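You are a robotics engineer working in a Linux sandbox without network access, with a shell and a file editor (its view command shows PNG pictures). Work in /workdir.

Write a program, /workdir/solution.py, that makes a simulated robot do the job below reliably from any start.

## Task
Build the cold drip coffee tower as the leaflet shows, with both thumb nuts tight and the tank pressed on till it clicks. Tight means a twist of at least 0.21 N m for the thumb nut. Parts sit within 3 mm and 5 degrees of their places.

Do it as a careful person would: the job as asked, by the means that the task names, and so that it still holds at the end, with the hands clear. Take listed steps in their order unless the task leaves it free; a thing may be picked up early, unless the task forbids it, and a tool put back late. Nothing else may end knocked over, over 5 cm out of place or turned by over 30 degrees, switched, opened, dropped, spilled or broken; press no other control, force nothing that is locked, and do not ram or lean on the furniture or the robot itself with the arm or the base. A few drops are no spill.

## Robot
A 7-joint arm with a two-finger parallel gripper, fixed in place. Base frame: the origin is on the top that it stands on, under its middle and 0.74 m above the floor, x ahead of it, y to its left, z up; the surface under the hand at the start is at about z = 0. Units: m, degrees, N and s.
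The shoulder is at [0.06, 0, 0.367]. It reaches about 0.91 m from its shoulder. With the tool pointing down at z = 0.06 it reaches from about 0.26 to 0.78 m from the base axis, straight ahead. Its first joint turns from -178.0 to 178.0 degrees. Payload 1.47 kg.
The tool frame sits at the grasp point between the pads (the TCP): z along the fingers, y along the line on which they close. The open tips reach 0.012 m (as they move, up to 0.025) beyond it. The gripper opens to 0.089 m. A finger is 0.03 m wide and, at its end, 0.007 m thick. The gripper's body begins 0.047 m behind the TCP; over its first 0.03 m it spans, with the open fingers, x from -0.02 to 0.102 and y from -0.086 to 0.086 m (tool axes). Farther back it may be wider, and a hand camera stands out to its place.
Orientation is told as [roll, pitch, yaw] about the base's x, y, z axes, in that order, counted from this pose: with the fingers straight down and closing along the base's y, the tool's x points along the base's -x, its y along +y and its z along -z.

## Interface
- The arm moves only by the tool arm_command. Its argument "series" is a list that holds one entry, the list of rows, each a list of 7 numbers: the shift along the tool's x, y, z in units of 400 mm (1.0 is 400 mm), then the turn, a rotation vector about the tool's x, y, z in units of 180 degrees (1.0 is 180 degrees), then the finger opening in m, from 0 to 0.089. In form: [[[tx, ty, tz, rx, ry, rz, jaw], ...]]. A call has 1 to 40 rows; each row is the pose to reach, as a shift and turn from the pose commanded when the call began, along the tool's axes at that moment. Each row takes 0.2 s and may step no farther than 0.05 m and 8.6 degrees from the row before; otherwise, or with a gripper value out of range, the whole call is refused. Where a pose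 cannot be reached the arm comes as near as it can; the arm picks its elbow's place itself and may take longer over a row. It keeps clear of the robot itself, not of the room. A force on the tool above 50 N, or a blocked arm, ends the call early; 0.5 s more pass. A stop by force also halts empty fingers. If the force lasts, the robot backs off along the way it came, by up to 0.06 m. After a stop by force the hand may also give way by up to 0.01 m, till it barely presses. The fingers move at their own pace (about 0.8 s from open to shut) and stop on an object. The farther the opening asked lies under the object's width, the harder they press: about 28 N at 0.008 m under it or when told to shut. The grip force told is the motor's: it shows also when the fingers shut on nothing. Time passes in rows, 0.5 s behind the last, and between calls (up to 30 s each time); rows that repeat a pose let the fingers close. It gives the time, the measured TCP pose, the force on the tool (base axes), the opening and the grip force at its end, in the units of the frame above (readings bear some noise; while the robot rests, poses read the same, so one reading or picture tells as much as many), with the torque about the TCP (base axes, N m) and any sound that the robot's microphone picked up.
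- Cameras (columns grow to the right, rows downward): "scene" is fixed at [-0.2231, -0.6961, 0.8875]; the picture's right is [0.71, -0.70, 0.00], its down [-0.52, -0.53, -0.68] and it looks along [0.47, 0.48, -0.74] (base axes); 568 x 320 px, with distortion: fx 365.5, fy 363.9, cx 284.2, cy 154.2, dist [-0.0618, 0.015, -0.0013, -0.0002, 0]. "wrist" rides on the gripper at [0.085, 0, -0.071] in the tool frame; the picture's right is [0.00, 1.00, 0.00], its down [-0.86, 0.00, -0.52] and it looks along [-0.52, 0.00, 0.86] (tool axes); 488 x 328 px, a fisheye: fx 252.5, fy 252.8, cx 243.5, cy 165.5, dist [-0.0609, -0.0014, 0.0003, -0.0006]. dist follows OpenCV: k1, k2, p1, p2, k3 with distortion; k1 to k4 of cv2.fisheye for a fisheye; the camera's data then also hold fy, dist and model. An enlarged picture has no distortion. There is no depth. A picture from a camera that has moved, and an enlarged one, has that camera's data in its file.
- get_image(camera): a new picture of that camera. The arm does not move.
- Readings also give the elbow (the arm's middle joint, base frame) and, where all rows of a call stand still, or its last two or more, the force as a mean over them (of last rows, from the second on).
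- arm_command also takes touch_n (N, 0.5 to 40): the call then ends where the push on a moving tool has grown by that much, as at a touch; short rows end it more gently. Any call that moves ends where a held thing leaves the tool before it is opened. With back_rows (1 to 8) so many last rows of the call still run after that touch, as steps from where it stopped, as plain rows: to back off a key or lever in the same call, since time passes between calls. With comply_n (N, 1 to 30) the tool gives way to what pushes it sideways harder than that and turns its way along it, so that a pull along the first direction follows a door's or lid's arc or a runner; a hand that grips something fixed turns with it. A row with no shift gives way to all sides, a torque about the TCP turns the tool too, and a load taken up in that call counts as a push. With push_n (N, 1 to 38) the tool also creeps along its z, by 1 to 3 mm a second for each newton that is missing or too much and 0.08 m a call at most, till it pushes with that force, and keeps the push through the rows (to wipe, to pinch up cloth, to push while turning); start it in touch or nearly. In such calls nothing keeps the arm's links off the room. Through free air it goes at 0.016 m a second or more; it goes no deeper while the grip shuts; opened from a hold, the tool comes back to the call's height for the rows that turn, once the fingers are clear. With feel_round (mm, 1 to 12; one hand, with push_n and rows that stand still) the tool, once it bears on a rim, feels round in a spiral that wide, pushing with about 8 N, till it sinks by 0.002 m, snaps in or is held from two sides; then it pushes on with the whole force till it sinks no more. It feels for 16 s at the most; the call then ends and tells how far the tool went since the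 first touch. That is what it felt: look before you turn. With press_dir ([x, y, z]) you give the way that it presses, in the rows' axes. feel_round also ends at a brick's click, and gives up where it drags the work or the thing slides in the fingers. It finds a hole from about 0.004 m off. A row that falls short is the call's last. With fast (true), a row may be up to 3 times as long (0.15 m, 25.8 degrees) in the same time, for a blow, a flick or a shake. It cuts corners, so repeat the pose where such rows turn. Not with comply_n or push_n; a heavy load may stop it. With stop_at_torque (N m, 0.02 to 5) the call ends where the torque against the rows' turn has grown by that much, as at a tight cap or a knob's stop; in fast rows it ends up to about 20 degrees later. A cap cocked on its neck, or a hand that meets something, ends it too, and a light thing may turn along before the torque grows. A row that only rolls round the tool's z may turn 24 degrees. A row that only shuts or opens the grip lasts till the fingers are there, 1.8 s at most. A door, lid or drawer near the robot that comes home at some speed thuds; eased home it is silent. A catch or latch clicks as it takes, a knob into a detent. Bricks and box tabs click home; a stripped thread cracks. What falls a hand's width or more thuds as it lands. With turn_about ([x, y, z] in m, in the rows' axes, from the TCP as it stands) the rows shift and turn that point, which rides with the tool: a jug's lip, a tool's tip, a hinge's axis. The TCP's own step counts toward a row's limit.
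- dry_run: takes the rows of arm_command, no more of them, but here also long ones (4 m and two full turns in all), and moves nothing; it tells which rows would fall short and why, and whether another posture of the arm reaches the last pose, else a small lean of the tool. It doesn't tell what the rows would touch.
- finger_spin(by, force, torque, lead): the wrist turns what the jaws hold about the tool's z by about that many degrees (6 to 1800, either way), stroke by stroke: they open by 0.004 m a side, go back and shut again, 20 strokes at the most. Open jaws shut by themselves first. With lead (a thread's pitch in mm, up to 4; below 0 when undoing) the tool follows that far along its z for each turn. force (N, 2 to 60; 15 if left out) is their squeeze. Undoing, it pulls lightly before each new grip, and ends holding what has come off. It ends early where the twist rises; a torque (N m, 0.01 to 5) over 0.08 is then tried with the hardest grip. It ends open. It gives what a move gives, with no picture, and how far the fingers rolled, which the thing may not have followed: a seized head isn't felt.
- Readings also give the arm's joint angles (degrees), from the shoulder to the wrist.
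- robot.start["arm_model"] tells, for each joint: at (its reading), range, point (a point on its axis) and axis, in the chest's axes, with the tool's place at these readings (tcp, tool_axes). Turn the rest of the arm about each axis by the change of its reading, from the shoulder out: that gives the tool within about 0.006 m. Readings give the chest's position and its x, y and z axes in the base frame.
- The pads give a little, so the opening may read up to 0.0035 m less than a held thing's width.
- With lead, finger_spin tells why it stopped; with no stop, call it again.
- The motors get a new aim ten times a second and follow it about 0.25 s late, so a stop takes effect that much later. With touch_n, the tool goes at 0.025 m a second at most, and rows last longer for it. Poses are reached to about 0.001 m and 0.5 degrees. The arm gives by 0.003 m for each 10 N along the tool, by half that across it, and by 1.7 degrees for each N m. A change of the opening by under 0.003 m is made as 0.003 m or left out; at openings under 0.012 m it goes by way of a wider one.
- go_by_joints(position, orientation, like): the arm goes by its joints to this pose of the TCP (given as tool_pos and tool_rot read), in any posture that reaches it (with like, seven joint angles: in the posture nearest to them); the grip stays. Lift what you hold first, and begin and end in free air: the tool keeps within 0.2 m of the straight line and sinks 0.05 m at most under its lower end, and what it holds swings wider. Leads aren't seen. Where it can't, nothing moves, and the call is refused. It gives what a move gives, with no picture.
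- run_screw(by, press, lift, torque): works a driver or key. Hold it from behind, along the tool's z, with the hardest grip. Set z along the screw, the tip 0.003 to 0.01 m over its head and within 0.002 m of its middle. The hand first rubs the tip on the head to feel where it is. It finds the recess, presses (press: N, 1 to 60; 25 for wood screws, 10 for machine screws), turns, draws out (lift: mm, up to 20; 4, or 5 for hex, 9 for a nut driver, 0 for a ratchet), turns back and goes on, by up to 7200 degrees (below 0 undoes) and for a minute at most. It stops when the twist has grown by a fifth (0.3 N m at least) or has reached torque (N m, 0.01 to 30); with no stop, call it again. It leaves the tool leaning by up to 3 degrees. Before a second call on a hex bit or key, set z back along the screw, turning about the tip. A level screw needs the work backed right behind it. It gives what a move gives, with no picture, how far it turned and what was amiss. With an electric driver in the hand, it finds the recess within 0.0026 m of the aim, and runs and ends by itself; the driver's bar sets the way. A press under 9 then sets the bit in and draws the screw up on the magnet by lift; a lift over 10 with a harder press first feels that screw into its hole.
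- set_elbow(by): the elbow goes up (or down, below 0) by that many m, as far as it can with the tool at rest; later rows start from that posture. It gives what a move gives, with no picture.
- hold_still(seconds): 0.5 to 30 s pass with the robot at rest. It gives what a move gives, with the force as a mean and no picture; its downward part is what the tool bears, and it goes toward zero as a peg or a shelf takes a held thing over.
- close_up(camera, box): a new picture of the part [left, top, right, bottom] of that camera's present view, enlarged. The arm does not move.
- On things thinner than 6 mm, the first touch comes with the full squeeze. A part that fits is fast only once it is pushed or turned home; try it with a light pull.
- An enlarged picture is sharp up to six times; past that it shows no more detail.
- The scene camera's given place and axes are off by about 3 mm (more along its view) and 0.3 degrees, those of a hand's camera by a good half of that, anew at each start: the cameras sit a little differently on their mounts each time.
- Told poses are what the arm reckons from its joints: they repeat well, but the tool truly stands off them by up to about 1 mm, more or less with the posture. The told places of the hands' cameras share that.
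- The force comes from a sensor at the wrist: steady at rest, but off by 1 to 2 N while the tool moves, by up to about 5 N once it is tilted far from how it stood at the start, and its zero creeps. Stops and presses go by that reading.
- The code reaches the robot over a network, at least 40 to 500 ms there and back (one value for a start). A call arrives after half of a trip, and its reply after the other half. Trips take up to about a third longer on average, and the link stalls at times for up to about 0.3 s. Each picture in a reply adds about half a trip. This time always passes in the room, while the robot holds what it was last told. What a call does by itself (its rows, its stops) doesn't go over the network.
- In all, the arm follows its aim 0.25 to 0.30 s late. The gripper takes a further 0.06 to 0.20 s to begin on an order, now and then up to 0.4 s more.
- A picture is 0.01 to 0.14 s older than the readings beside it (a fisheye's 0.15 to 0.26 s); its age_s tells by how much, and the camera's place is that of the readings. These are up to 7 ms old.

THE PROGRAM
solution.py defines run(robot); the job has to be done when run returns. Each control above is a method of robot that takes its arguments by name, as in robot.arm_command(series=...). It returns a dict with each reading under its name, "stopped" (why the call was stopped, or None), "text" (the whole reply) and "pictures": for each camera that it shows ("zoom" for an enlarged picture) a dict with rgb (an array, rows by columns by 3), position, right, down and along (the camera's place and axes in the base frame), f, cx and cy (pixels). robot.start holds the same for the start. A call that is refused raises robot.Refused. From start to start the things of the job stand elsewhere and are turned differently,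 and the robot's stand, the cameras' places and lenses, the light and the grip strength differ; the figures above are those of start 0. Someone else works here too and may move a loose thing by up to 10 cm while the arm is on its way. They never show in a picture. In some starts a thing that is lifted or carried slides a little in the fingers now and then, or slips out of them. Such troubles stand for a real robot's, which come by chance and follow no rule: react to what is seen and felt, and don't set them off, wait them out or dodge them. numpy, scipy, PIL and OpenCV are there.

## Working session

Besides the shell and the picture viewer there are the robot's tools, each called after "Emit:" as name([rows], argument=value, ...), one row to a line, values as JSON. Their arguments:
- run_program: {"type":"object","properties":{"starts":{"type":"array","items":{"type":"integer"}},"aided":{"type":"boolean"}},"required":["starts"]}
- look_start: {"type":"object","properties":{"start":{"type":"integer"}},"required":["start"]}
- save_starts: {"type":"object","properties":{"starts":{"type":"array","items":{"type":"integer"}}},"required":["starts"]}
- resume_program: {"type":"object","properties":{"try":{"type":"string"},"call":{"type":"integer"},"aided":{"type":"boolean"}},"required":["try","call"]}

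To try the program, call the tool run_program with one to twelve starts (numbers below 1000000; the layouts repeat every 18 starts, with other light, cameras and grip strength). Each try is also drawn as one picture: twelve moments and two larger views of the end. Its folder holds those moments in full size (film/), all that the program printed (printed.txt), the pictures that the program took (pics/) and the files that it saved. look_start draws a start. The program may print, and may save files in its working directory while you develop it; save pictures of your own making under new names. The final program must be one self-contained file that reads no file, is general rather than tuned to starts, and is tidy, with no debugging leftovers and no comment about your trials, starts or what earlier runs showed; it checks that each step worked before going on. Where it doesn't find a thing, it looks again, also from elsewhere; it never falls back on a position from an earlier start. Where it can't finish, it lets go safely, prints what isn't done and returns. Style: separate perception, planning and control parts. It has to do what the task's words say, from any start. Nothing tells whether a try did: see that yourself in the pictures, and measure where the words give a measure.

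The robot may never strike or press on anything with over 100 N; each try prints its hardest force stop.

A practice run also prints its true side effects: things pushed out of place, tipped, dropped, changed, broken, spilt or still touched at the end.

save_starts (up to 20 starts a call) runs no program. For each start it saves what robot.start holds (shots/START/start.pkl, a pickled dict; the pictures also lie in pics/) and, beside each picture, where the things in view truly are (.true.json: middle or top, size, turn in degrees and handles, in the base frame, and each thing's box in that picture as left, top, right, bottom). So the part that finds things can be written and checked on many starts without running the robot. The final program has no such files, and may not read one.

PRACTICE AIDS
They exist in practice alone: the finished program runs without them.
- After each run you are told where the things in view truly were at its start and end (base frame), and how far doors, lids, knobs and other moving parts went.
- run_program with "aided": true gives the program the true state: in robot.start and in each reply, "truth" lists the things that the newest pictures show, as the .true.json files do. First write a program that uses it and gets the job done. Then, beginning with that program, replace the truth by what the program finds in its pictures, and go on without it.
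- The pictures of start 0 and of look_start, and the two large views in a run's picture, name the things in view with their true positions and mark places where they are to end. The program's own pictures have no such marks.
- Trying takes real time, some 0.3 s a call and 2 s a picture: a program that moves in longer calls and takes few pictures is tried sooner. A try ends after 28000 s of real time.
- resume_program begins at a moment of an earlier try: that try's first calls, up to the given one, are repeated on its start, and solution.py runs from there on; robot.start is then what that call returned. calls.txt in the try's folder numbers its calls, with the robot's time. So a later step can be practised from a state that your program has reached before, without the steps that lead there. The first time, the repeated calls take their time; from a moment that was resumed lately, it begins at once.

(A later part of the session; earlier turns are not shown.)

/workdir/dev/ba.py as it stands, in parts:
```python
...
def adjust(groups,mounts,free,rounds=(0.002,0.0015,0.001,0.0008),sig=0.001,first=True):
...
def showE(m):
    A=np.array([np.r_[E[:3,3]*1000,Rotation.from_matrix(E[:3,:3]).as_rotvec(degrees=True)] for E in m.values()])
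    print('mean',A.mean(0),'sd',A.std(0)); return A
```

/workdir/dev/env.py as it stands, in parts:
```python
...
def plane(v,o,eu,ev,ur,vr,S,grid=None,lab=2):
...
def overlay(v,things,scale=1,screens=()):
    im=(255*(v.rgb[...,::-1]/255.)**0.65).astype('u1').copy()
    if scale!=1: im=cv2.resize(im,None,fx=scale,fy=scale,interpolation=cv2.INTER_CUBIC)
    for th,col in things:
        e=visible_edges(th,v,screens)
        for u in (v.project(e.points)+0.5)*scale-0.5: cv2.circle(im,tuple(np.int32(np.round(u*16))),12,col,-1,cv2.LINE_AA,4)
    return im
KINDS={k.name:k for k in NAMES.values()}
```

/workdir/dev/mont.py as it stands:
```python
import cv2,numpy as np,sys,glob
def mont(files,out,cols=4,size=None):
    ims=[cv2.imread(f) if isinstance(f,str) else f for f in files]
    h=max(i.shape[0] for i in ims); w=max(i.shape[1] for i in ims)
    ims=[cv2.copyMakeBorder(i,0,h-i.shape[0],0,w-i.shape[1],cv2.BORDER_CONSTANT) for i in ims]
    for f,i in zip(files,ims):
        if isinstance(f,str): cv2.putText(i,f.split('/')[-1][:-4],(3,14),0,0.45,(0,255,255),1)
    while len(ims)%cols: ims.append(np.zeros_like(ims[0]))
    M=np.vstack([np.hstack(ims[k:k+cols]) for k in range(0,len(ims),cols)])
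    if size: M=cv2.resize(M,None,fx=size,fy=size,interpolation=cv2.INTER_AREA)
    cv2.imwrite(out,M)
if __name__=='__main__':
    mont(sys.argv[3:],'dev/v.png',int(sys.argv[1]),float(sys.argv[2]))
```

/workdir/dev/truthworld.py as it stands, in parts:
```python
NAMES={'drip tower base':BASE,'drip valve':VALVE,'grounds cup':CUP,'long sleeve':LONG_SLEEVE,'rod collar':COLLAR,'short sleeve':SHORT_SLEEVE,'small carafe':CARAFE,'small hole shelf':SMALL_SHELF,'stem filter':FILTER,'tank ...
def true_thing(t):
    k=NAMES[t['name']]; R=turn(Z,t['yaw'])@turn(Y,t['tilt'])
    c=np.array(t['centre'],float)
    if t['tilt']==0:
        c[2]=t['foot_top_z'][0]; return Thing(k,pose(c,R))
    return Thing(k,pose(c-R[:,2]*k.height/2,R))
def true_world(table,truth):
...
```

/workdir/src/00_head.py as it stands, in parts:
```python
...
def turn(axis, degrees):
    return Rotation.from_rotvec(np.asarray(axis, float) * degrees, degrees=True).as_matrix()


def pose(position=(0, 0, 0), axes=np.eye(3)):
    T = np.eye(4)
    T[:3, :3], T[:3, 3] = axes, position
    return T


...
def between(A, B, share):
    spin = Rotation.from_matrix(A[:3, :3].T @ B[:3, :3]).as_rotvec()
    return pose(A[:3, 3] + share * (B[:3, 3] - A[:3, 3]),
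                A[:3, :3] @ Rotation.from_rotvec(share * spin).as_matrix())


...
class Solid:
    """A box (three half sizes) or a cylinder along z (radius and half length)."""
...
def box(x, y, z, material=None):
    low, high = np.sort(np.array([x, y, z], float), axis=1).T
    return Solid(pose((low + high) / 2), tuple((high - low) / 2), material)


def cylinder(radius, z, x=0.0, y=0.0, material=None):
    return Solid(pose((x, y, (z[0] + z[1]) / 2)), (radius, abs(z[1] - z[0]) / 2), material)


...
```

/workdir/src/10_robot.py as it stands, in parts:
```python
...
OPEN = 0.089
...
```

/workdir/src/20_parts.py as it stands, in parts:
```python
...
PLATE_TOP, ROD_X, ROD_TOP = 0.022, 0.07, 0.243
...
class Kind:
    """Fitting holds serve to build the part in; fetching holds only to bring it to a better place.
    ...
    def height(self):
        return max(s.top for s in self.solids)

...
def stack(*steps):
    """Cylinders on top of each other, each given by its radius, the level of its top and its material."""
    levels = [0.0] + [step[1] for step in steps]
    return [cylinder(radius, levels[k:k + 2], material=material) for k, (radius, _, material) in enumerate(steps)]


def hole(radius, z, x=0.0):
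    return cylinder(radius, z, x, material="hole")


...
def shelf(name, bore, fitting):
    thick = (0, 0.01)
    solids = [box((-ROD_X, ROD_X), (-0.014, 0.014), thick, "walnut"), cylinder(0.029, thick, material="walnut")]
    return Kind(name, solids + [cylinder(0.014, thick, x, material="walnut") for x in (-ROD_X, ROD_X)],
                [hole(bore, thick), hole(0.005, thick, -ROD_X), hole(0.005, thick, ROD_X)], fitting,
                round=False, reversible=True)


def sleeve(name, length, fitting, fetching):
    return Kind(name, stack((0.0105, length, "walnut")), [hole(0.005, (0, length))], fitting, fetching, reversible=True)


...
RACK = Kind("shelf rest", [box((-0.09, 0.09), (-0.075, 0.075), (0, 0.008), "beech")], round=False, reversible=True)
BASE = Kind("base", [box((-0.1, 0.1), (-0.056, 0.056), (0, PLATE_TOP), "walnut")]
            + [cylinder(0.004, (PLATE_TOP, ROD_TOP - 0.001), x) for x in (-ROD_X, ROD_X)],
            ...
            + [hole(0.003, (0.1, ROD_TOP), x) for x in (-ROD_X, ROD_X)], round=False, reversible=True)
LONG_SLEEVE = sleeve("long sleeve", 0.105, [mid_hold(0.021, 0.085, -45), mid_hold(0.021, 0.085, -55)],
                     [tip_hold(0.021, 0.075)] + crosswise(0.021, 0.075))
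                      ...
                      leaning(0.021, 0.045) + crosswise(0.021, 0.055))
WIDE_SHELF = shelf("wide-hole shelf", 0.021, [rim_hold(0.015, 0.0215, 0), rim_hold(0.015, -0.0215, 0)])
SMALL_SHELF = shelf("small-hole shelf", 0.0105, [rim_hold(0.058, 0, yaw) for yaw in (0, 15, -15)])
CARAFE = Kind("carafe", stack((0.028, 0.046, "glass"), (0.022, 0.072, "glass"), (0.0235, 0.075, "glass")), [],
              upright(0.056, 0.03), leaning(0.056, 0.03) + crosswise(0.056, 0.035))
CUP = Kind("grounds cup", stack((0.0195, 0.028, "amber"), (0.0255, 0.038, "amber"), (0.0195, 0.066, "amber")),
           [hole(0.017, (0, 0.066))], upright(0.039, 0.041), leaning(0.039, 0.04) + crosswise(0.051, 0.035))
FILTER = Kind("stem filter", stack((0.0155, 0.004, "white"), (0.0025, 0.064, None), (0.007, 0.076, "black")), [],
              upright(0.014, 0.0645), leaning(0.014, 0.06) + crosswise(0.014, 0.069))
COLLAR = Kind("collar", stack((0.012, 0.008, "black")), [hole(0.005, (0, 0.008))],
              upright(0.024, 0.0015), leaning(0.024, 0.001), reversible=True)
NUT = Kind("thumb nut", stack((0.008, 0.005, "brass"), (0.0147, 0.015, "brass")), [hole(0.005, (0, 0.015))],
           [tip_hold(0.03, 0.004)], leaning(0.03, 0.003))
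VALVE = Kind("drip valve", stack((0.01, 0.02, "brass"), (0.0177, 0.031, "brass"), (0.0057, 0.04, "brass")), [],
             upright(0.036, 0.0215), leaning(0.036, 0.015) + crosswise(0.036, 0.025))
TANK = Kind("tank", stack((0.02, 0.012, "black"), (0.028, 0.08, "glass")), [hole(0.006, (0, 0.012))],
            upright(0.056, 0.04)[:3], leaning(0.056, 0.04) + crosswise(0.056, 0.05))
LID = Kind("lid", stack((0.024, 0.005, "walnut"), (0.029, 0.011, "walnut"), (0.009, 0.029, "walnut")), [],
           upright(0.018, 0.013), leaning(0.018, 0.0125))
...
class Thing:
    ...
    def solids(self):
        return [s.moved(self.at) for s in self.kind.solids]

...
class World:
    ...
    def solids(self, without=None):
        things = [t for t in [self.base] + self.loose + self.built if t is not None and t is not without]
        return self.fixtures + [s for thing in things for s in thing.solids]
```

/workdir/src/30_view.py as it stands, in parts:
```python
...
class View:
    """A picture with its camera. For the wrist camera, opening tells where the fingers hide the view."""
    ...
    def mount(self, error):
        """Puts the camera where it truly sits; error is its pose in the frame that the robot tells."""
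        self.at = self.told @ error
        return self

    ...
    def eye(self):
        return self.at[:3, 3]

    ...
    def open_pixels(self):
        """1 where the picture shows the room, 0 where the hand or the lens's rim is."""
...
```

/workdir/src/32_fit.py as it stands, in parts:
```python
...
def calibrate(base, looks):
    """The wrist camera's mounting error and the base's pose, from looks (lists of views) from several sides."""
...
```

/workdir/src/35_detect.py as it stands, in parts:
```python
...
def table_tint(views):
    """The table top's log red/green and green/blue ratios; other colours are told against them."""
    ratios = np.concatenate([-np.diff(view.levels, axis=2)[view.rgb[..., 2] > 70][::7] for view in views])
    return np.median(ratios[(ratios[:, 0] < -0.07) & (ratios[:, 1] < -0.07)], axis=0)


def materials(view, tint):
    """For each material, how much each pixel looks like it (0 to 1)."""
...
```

View /workdir/dev/v.png

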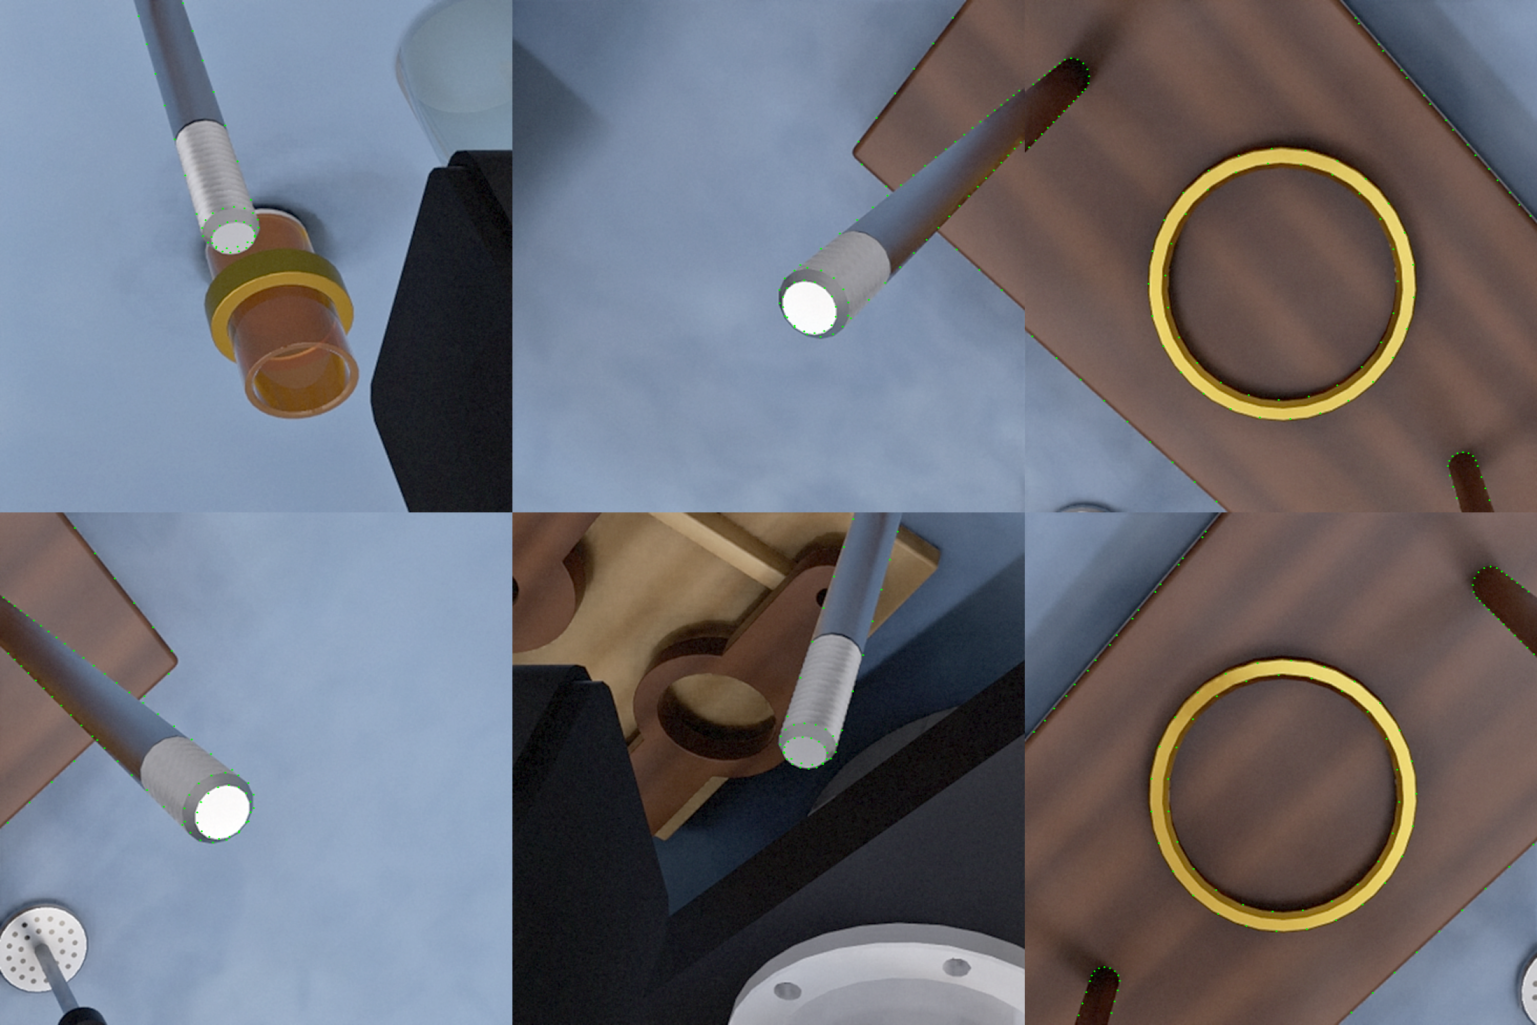

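```bash
cd /workdir; python3 - <<'E'
s=open('src/20_parts.py').read()
old=s[s.index('BASE = Kind("base"'):s.index('LONG_SLEEVE = ')]
new='''BASE = Kind("base", [box((-0.1, 0.1), (-0.056, 0.056), (0.002, PLATE_TOP - 0.0015), "walnut")]
            + [cylinder(0.004, (PLATE_TOP, ROD_TOP - 0.0013), x) for x in (-ROD_X, ROD_X)],
            [hole(0.0339, (0, 0.0275)), hole(0.03, (0, 0.0275))] + [hole(0.003, (0, ROD_TOP), x) for x in (-ROD_X, ROD_X)],
            round=False, reversible=True)
'''
open('src/20_parts.py','w').write(s.replace(old,new))
E
cat > /tmp/b.py <<'E'
exec(open('/workdir/dev/ba.py').read())
CARAFE.solids[:]=stack((0.028,0.045,'glass'),(0.022,0.072,'glass'),(0.024,0.075,'glass')); CARAFE.marks=[hole(0.022,(0,0.075))]
LID.solids[:]=stack((0.024,0.005,'black'),(0.029,0.0105,'walnut'),(0.009,0.0275,'walnut')); LID.marks=[hole(0.028,(0,0.011)),hole(0.0075,(0,0.029))]
FILTER.marks=[hole(0.006,(0,0.076))]; VALVE.marks=[hole(0.0048,(0,0.04))]; TANK.marks=TANK.marks+[hole(0.0255,(0.079,0.08))]
groups=[]; mounts={18:np.eye(4),32:np.eye(4)}; sl=(.0006,.0006,.0005,.1,.1,.5); lab=[]
def add(s,t,p,stage,opening=OPEN):
    if p is None or t is None or t['name'] not in NAMES: return
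    th=true_thing(t)
    if th.kind is TANK:
        c=[Thing(TANK,th.at),Thing(TANK,th.at@pose(Z*0.08,turn(X,180)))]; c=[fit(x,[View(p,opening)],(.003,.003,.002,1,1,2),(.005,.002)) for x in c]; th=max(c,key=lambda x:x[1])[0]
        groups.append((s,th,[View(p,opening)],(.002,.002,.002,1,1,1)))
    else: groups.append((s,th,[View(p,opening)],sl if t['tilt']==0 else (.002,.002,.002,2,2,2)))
    lab.append(stage)
for s in (18,32):
    d=pickle.load(open(f'runs/010_start{s}/survey.pkl','rb'))
    for key in ('close','side'):
        for n,c,p in d[key]: add(s,[t for t in d['truth'] if t['name']==n and t['centre']==c][0],p,key)
    for row in d['calib']:
        for p in row: add(s,[t for t in d['truth'] if t['name']=='drip tower base'][0],p,'cal')
for st in pickle.load(open('runs/012_start18/steps.pkl','rb')):
    if st['stage'] in('hover','near') and st['truth'] and np.linalg.norm(true_thing(st['truth']).at[:3,3]-st['at'][:3,3])<0.004: add(18,st['truth'],st['pic'],st['stage'],st['opening'])
P=adjust(groups,mounts,set(),rounds=(0.002,0.002,0.0015)); print(showE(mounts))
P=adjust(groups,mounts,{k for k in KINDS if k!='base'},rounds=(0.002,0.002,0.0015,0.001,0.001,0.0008)); print(showE(mounts))
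def show(names):
    ims=[]
    for n in names:
        for st in ('side','close','hover','near'):
            c=[(g,p) for g,p,l in zip(groups,P,lab) if l==st and g[1].kind.name==n]
            ims.append(overlay(c[0][0][2][0],[(c[0][1],(0,0,255))]) if c else np.zeros((9,9,3),'u1'))
    mont(ims,'dev/v.png',4,0.85)
show(['carafe','grounds cup','tank'])
E
python3 /tmp/b.py
```

```text
score 0.8634402651144377
mean [ 0.2855  0.1075 -1.0097 -0.0441  0.0506 -0.0767] sd [0.1767 1.0237 1.1605 0.1471 0.0564 0.1109]
[[ 0.1088  1.1313 -2.1702 -0.1911  0.107  -0.1877]
 [ 0.4622 -0.9162  0.1508  0.103  -0.0058  0.0342]]
score 0.8549792232613281
short sleeve waln(10.3 -0.2 74.7) hole(5.1 0.0? 75.1)
collar blac(11.9 -0.1 7.7) hole(5.3 0.0? 7.8)
long sleeve waln(10.3 -0.6? 104.5) hole(4.9 0.0? 104.8?)
wide-hole shelf waln(70.0? 13.9 0.1? 9.7?) waln(28.9 0.3? 9.8?) waln(13.8? 0.1? 9.8?) waln(13.6? 0.1? 9.7?) hole(20.4? 0.0? 9.7?) hole(4.7 0.0? 9.9?) hole(4.5? 0.0? 9.8?)
thumb nut bras(8.4? -0.2 5.0?) bras(14.7 5.1 14.9) hole(4.9 0.0? 15.2)
small-hole shelf waln(70.0? 14.0 0.0? 9.6?) waln(28.9 0.0? 9.6?) waln(13.9? 0.1? 9.8?) waln(13.8? 0.1? 9.7?) hole(10.5? 0.0? 9.8?) hole(4.6 0.0? 9.8?) hole(4.4? 0.0? 9.7?)
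tank blac(19.8 0.2 12.6) glas(28.0 11.6 80.2) hole(6.5 0.1? 11.4?) hole(25.1 79.5? 79.6?)
carafe glas(27.8 0.3? 45.0?) glas(21.5 44.5? 72.2) glas(23.1 72.3? 74.2) hole(21.7 0.0? 75.2)
stem filter whit(15.3 -0.1 3.0) None(2.3 4.3? 64.0?) blac(6.7 65.2? 74.8) hole(6.7 0.0? 74.7)
grounds cup ambe(19.1 -0.6? 28.0?) ambe(25.3 27.9 39.2) ambe(19.4 38.0? 65.4) hole(16.7 0.0? 65.7)
drip valve bras(9.5 0.1 20.0?) bras(17.6 20.7 31.0) bras(5.7 31.0? 39.2) hole(4.6 0.0? 40.3)
lid blac(24.6? -0.4 5.0?) waln(29.0 4.6 9.4) waln(8.8 10.2? 25.8?) hole(28.1 0.0? 10.7) hole(7.5 0.0? 27.9)
mean [ 0.2235  0.4137  0.6603 -0.0073  0.0579 -0.0628] sd [0.1497 1.4462 1.7911 0.1092 0.0524 0.0866]
[[ 0.0739  1.8599 -1.1307 -0.1164  0.1103 -0.1494]
 [ 0.3732 -1.0326  2.4514  0.1019  0.0055  0.0238]]
```

View /workdir/dev/v.png

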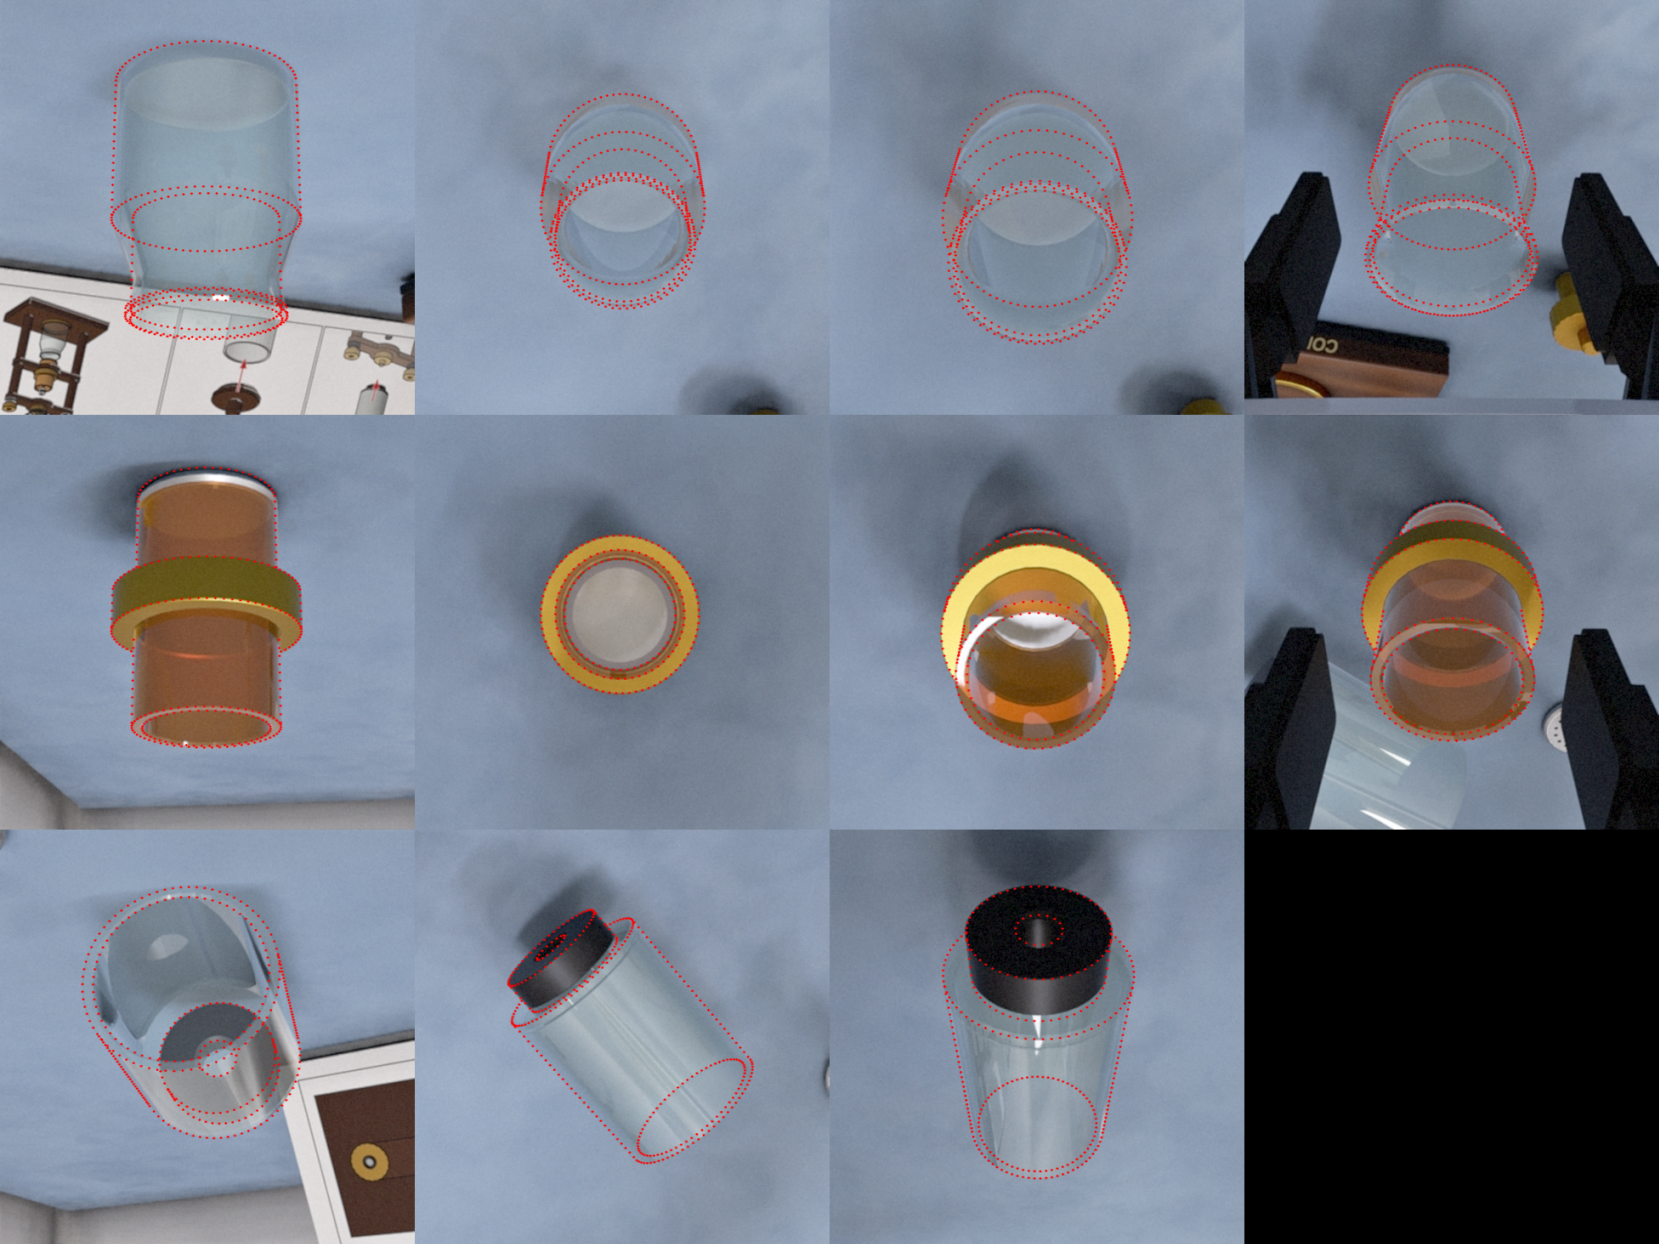

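```bash
cd /workdir; python3 - <<'E'
s=open('src/20_parts.py').read()
def rep(a,b):
    global s
    assert a in s,a
    s=s.replace(a,b)
rep('[hole(bore, thick), hole(0.005, thick, -ROD_X), hole(0.005, thick, ROD_X)]','[hole(bore, thick), hole(0.0046, thick, -ROD_X), hole(0.0046, thick, ROD_X)]')
rep('shelf("wide-hole shelf", 0.021,','shelf("wide-hole shelf", 0.0205,')
rep('stack((0.0105, length, "walnut"))','stack((0.0104, length, "walnut"))')
rep('stack((0.028, 0.046, "glass"), (0.022, 0.072, "glass"), (0.0235, 0.075, "glass")), [],','stack((0.028, 0.045, "glass"), (0.024, 0.0745, "glass")),\n              [hole(0.0215, (0, 0.075)), hole(0.0255, (0, 0.004))],')
rep('stack((0.0195, 0.028, "amber"), (0.0255, 0.038, "amber"), (0.0195, 0.066, "amber")),\n           [hole(0.017, (0, 0.066))]','stack((0.0194, 0.028, "amber"), (0.0254, 0.0395, "amber"), (0.0194, 0.066, "amber")),\n           [hole(0.0168, (0, 0.066))]')
rep('stack((0.0155, 0.004, "white"), (0.0025, 0.064, None), (0.007, 0.076, "black")), [],','stack((0.0154, 0.0032, "white"), (0.0024, 0.065, None), (0.0069, 0.075, "black")),\n              [hole(0.0058, (0, 0.076))],')
rep('stack((0.012, 0.008, "black")), [hole(0.005, (0, 0.008))]','stack((0.012, 0.0078, "black")), [hole(0.0053, (0, 0.008))]')
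rep('stack((0.008, 0.005, "brass"), (0.0147, 0.015, "brass"))','stack((0.0085, 0.005, "brass"), (0.0147, 0.015, "brass"))')
rep('stack((0.01, 0.02, "brass"), (0.0177, 0.031, "brass"), (0.0057, 0.04, "brass")), [],','stack((0.0096, 0.02, "brass"), (0.0177, 0.031, "brass"), (0.0057, 0.039, "brass")),\n             [hole(0.0046, (0, 0.04))],')
rep('stack((0.02, 0.012, "black"), (0.028, 0.08, "glass")), [hole(0.006, (0, 0.012))],','stack((0.02, 0.012, "black"), (0.028, 0.08, "glass")),\n            [hole(0.0065, (0, 0.012)), hole(0.0253, (0.0795, 0.08))],')
rep('stack((0.024, 0.005, "walnut"), (0.029, 0.011, "walnut"), (0.009, 0.029, "walnut")), [],','stack((0.0246, 0.005, "black"), (0.029, 0.0097, "walnut"), (0.0089, 0.0265, "walnut")),\n           [hole(0.028, (0, 0.011)), hole(0.007, (0, 0.029))],')
open('src/20_parts.py','w').write(s)
b=open('/tmp/b.py').read().split('\n'); del b[1:4]
b='\n'.join(b).replace("show(['carafe','grounds cup','tank'])","show(['stem filter','lid','drip valve'])").replace("rounds=(0.002,0.002,0.0015,0.001,0.001,0.0008)","rounds=(0.0015,0.001,0.001,0.0008),sig=0.0004")
open('/tmp/b.py','w').write(b)
E
python3 /tmp/b.py
```

```text
score 0.8825531618423297
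mean [ 0.2881  0.2549 -0.334  -0.0238  0.0497 -0.0813] sd [0.1739 1.253  1.6638 0.1091 0.0548 0.1201]
[[ 0.1142  1.508  -1.9978 -0.1329  0.1045 -0.2014]
 [ 0.462  -0.9981  1.3299  0.0853 -0.0051  0.0389]]
score 0.8577661140251872
short sleeve waln(10.3 -0.1 74.8) hole(5.1 0.0? 75.2)
collar blac(11.9 -0.0 7.8) hole(5.3 0.0? 7.9)
long sleeve waln(10.3 -0.3? 104.7) hole(4.9 0.0? 105.0?)
wide-hole shelf waln(70.0? 13.9 0.1? 9.9?) waln(28.9 0.1? 10.0?) waln(13.9? 0.0? 9.9?) waln(13.8? 0.0? 9.9?) hole(20.4? 0.0? 9.9?) hole(4.6 0.0? 10.0?) hole(4.5? 0.0? 9.9?)
thumb nut bras(8.7? -0.1 5.0?) bras(14.7 5.1 14.9) hole(4.9 0.0? 15.2)
small-hole shelf waln(70.0? 14.0 0.1? 9.9?) waln(28.9 0.0? 9.8?) waln(13.9? 0.0? 10.0?) waln(13.9? 0.0? 9.9?) hole(10.5? 0.0? 9.9?) hole(4.6 0.0? 10.0?) hole(4.5? 0.0? 9.9?)
tank blac(19.9 0.0 12.3) glas(28.1 11.9 80.1) hole(6.6? -0.0? 11.9?) hole(25.2 79.6 79.8?)
carafe glas(27.9 0.1? 45.1?) glas(23.5 45.0? 74.4) hole(21.4 0.0? 75.1) hole(25.3 0.0? 4.1)
stem filter whit(15.3 -0.2 2.9) None(2.3 3.4? 65.0?) blac(6.8 65.2? 74.7) hole(5.6 0.0? 76.3)
grounds cup ambe(19.1 -0.2? 28.0?) ambe(25.3 28.1 39.5) ambe(19.4 39.5? 65.8) hole(16.5 0.0? 65.8)
drip valve bras(9.5 0.2? 20.0?) bras(17.6 20.4 30.8) bras(5.7 31.0? 38.9) hole(4.6 0.0? 40.1)
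lid blac(24.7? -0.1 5.0?) waln(29.0 5.2 9.7) waln(8.8 9.7? 26.4?) hole(28.1 0.0? 11.1) hole(7.1 0.0? 28.8?)
mean [ 0.2656  0.4096  0.4793 -0.0089  0.0525 -0.0686] sd [0.1736 1.4866 1.68   0.0989 0.0541 0.1026]
[[ 0.0919  1.8962 -1.2006 -0.1078  0.1066 -0.1711]
 [ 0.4392 -1.077   2.1593  0.09   -0.0017  0.034 ]]
```

View /workdir/dev/v.png

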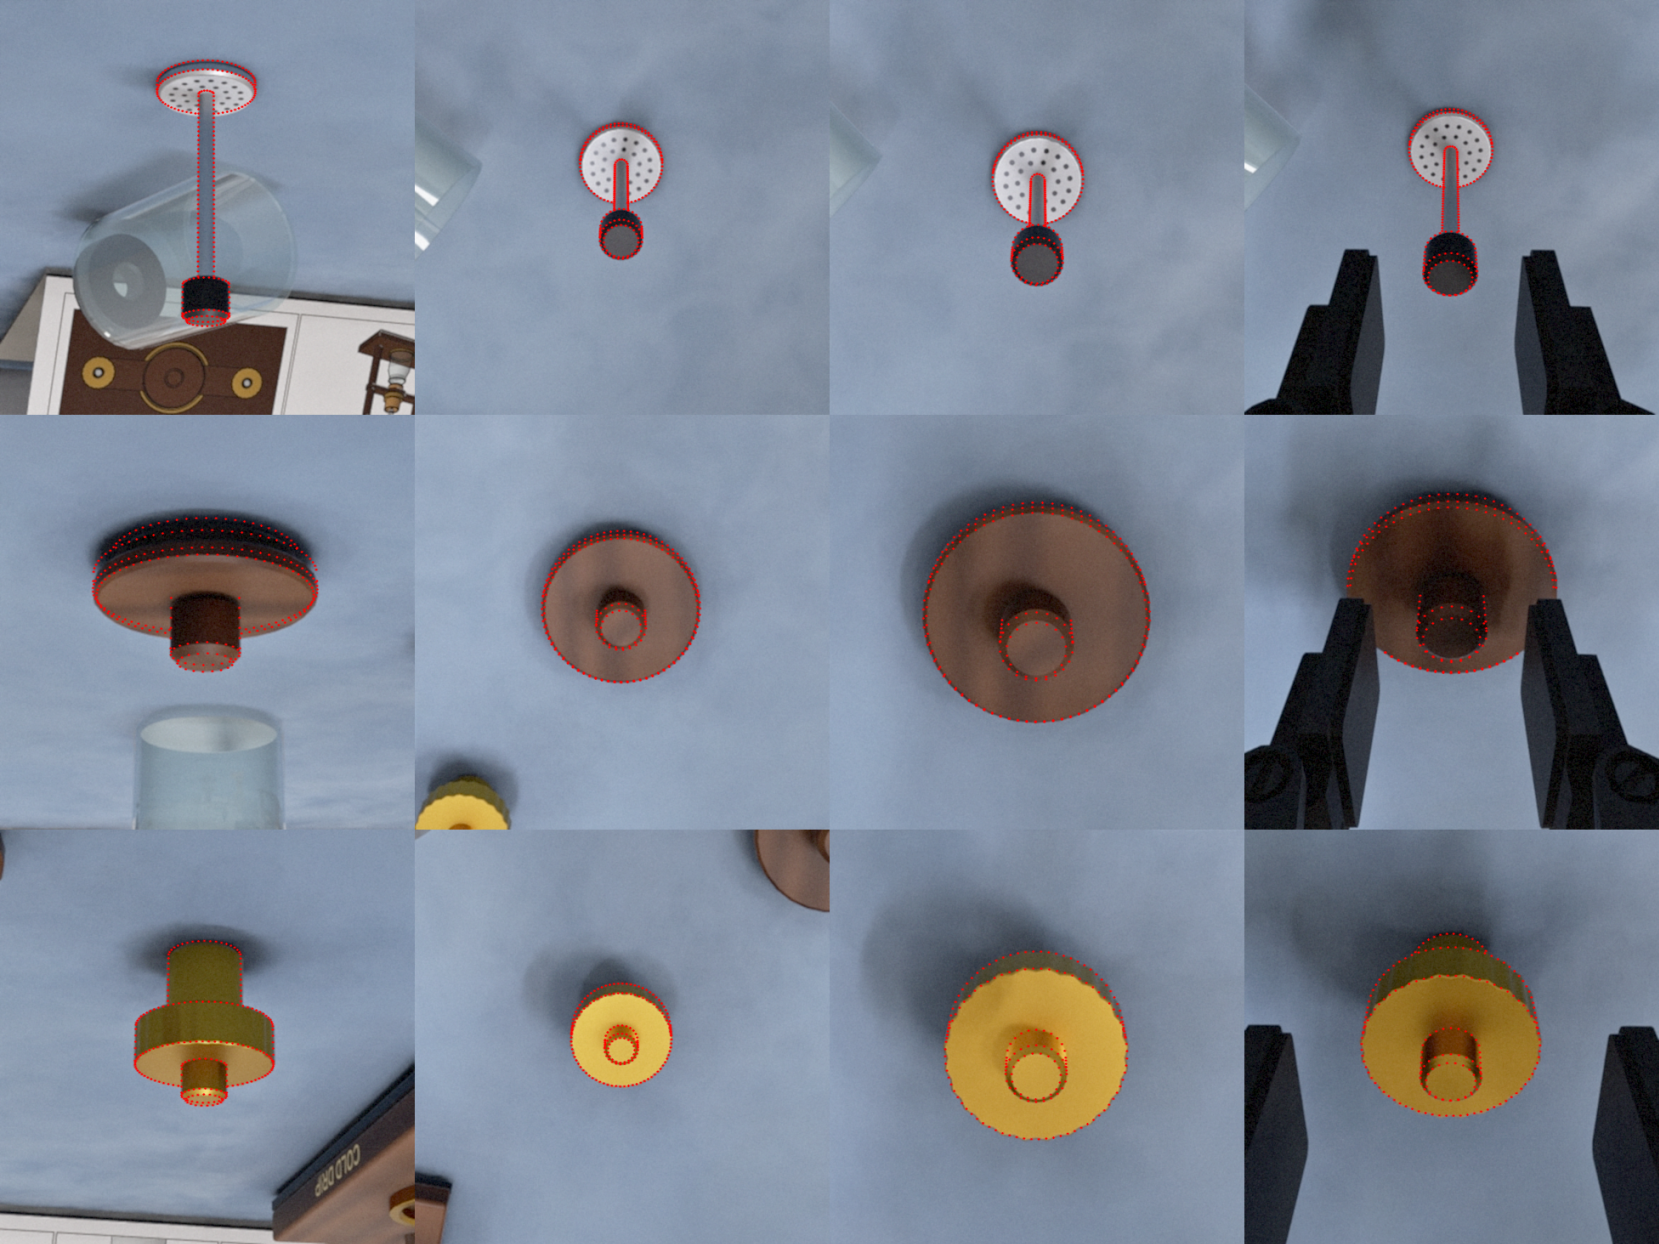

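```bash
cd /workdir; python3 - <<'E'
s=open('src/20_parts.py').read()
s=s.replace("return max(s.top for s in self.solids)","return max(s.top for s in (*self.solids, *self.marks))")
open('src/20_parts.py','w').write(s)
E
cat dev/colours.py; cat > /tmp/a.py <<'E'
exec(open('/workdir/dev/env.py').read())
d=pickle.load(open('runs/013_start61/survey.pkl','rb'))
views=[View(p,OPEN) for p in d['survey']]; tint=table_tint(views)
COL={'table':(90,60,40),'glass':(255,255,0),'white':(255,255,255),'black':(255,0,255),'walnut':(0,0,200),'beech':(0,200,0),'brass':(0,255,255),'amber':(0,128,255)}
ims=[]
for v in views[:9]:
    m=materials(v,tint); ks=list(COL); A=np.array([m[k] for k in ks]); A[-1]*=0.6
    ims+=[overlay(v,[]),(np.array([COL[k] for k in ks])[A.argmax(0)]*A.max(0)[...,None]*v.open_pixels()[...,None]).astype('u1')]
mont(ims[4:16],'dev/v.png',4,0.95)
E
python3 /tmp/a.py
```

```text
exec(open('/workdir/dev/env.py').read()); exec(open('/workdir/dev/truthworld.py').read())
import matplotlib; matplotlib.use('Agg'); import matplotlib.pyplot as plt
```

View /workdir/dev/v.png

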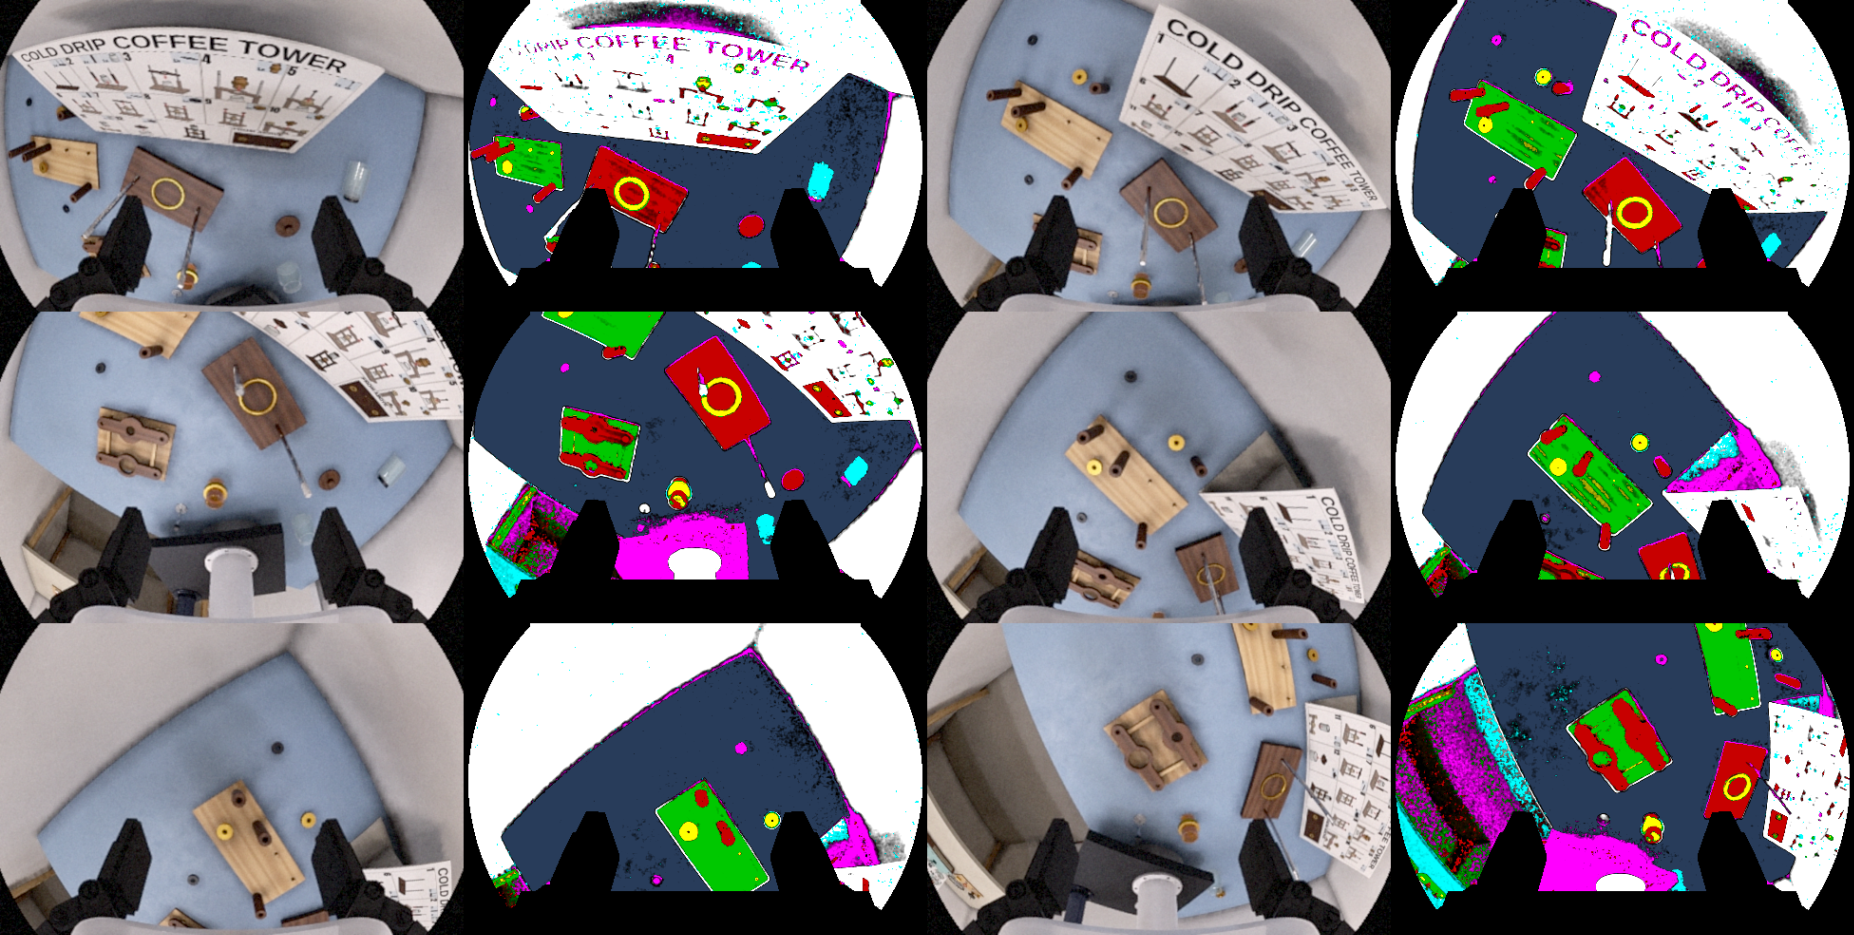

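```bash
cd /workdir; cat > /tmp/a.py <<'E'
exec(open('/workdir/dev/env.py').read())
d=pickle.load(open('runs/010_start18/survey.pkl','rb')); w=true_world(Solid(*d['table']),d['truth'])
print([t for t in d['truth'] if t['name'] not in NAMES])
E=pose((0.0001,0.0019,-0.0012),Rotation.from_rotvec([-0.108,0.107,-0.171],degrees=True).as_matrix())
sh=[t for t in w.loose if t.kind in (WIDE_SHELF,SMALL_SHELF)]; R=between(sh[0].at,sh[1].at,0.5); R[2,3]=0
st=pickle.load(open('runs/012_start18/steps.pkl','rb'))
ims=[]
for stage,z in (('hover',0.008),('lifted',0.008),('lifted',0.02)):
    s=[s for s in st if s['stage']==stage and s['kind']=='small-hole shelf'][0]
    ims.append(plane(View(s['pic'] if stage=='hover' else s['full']).mount(E),R[:3,3]+Z*z,R[:3,0],-R[:3,1],(-0.1,0.1),(-0.1,0.1),2700,0.01))
pb=w.boards[0].at
for n,c,p in d['close']:
    if n=='parts board': ims.append(plane(View(p).mount(E),pb[:3,3]+Z*0.005,pb[:3,0],-pb[:3,1],(-0.14,0.14),(-0.08,0.08),1900,0.01))
for n,c,p in d['close']:
    if n in('shelf rest',) or n=='wide hole shelf': ims.append(plane(View(p).mount(E),R[:3,3]+Z*0.008,R[:3,0],-R[:3,1],(-0.1,0.1),(-0.1,0.1),2700,0.01))
mont(ims,'dev/v.png',3,1)
E
python3 /tmp/a.py
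```

```text
[{'name': 'leaflet', 'centre': [0.548, -0.301, 0.133], 'size': [0.42, 0.193, 0.265], 'yaw': -87.0, 'tilt': 0, 'foot_top_z': [0.0, 0.265]}, {'name': 'parts board', 'centre': [0.4, 0.112, 0.013], 'size': [0.25, 0.11, 0.026], 'yaw': -90.0, 'tilt': 0, 'foot_top_z': [0.0, 0.026]}]
```

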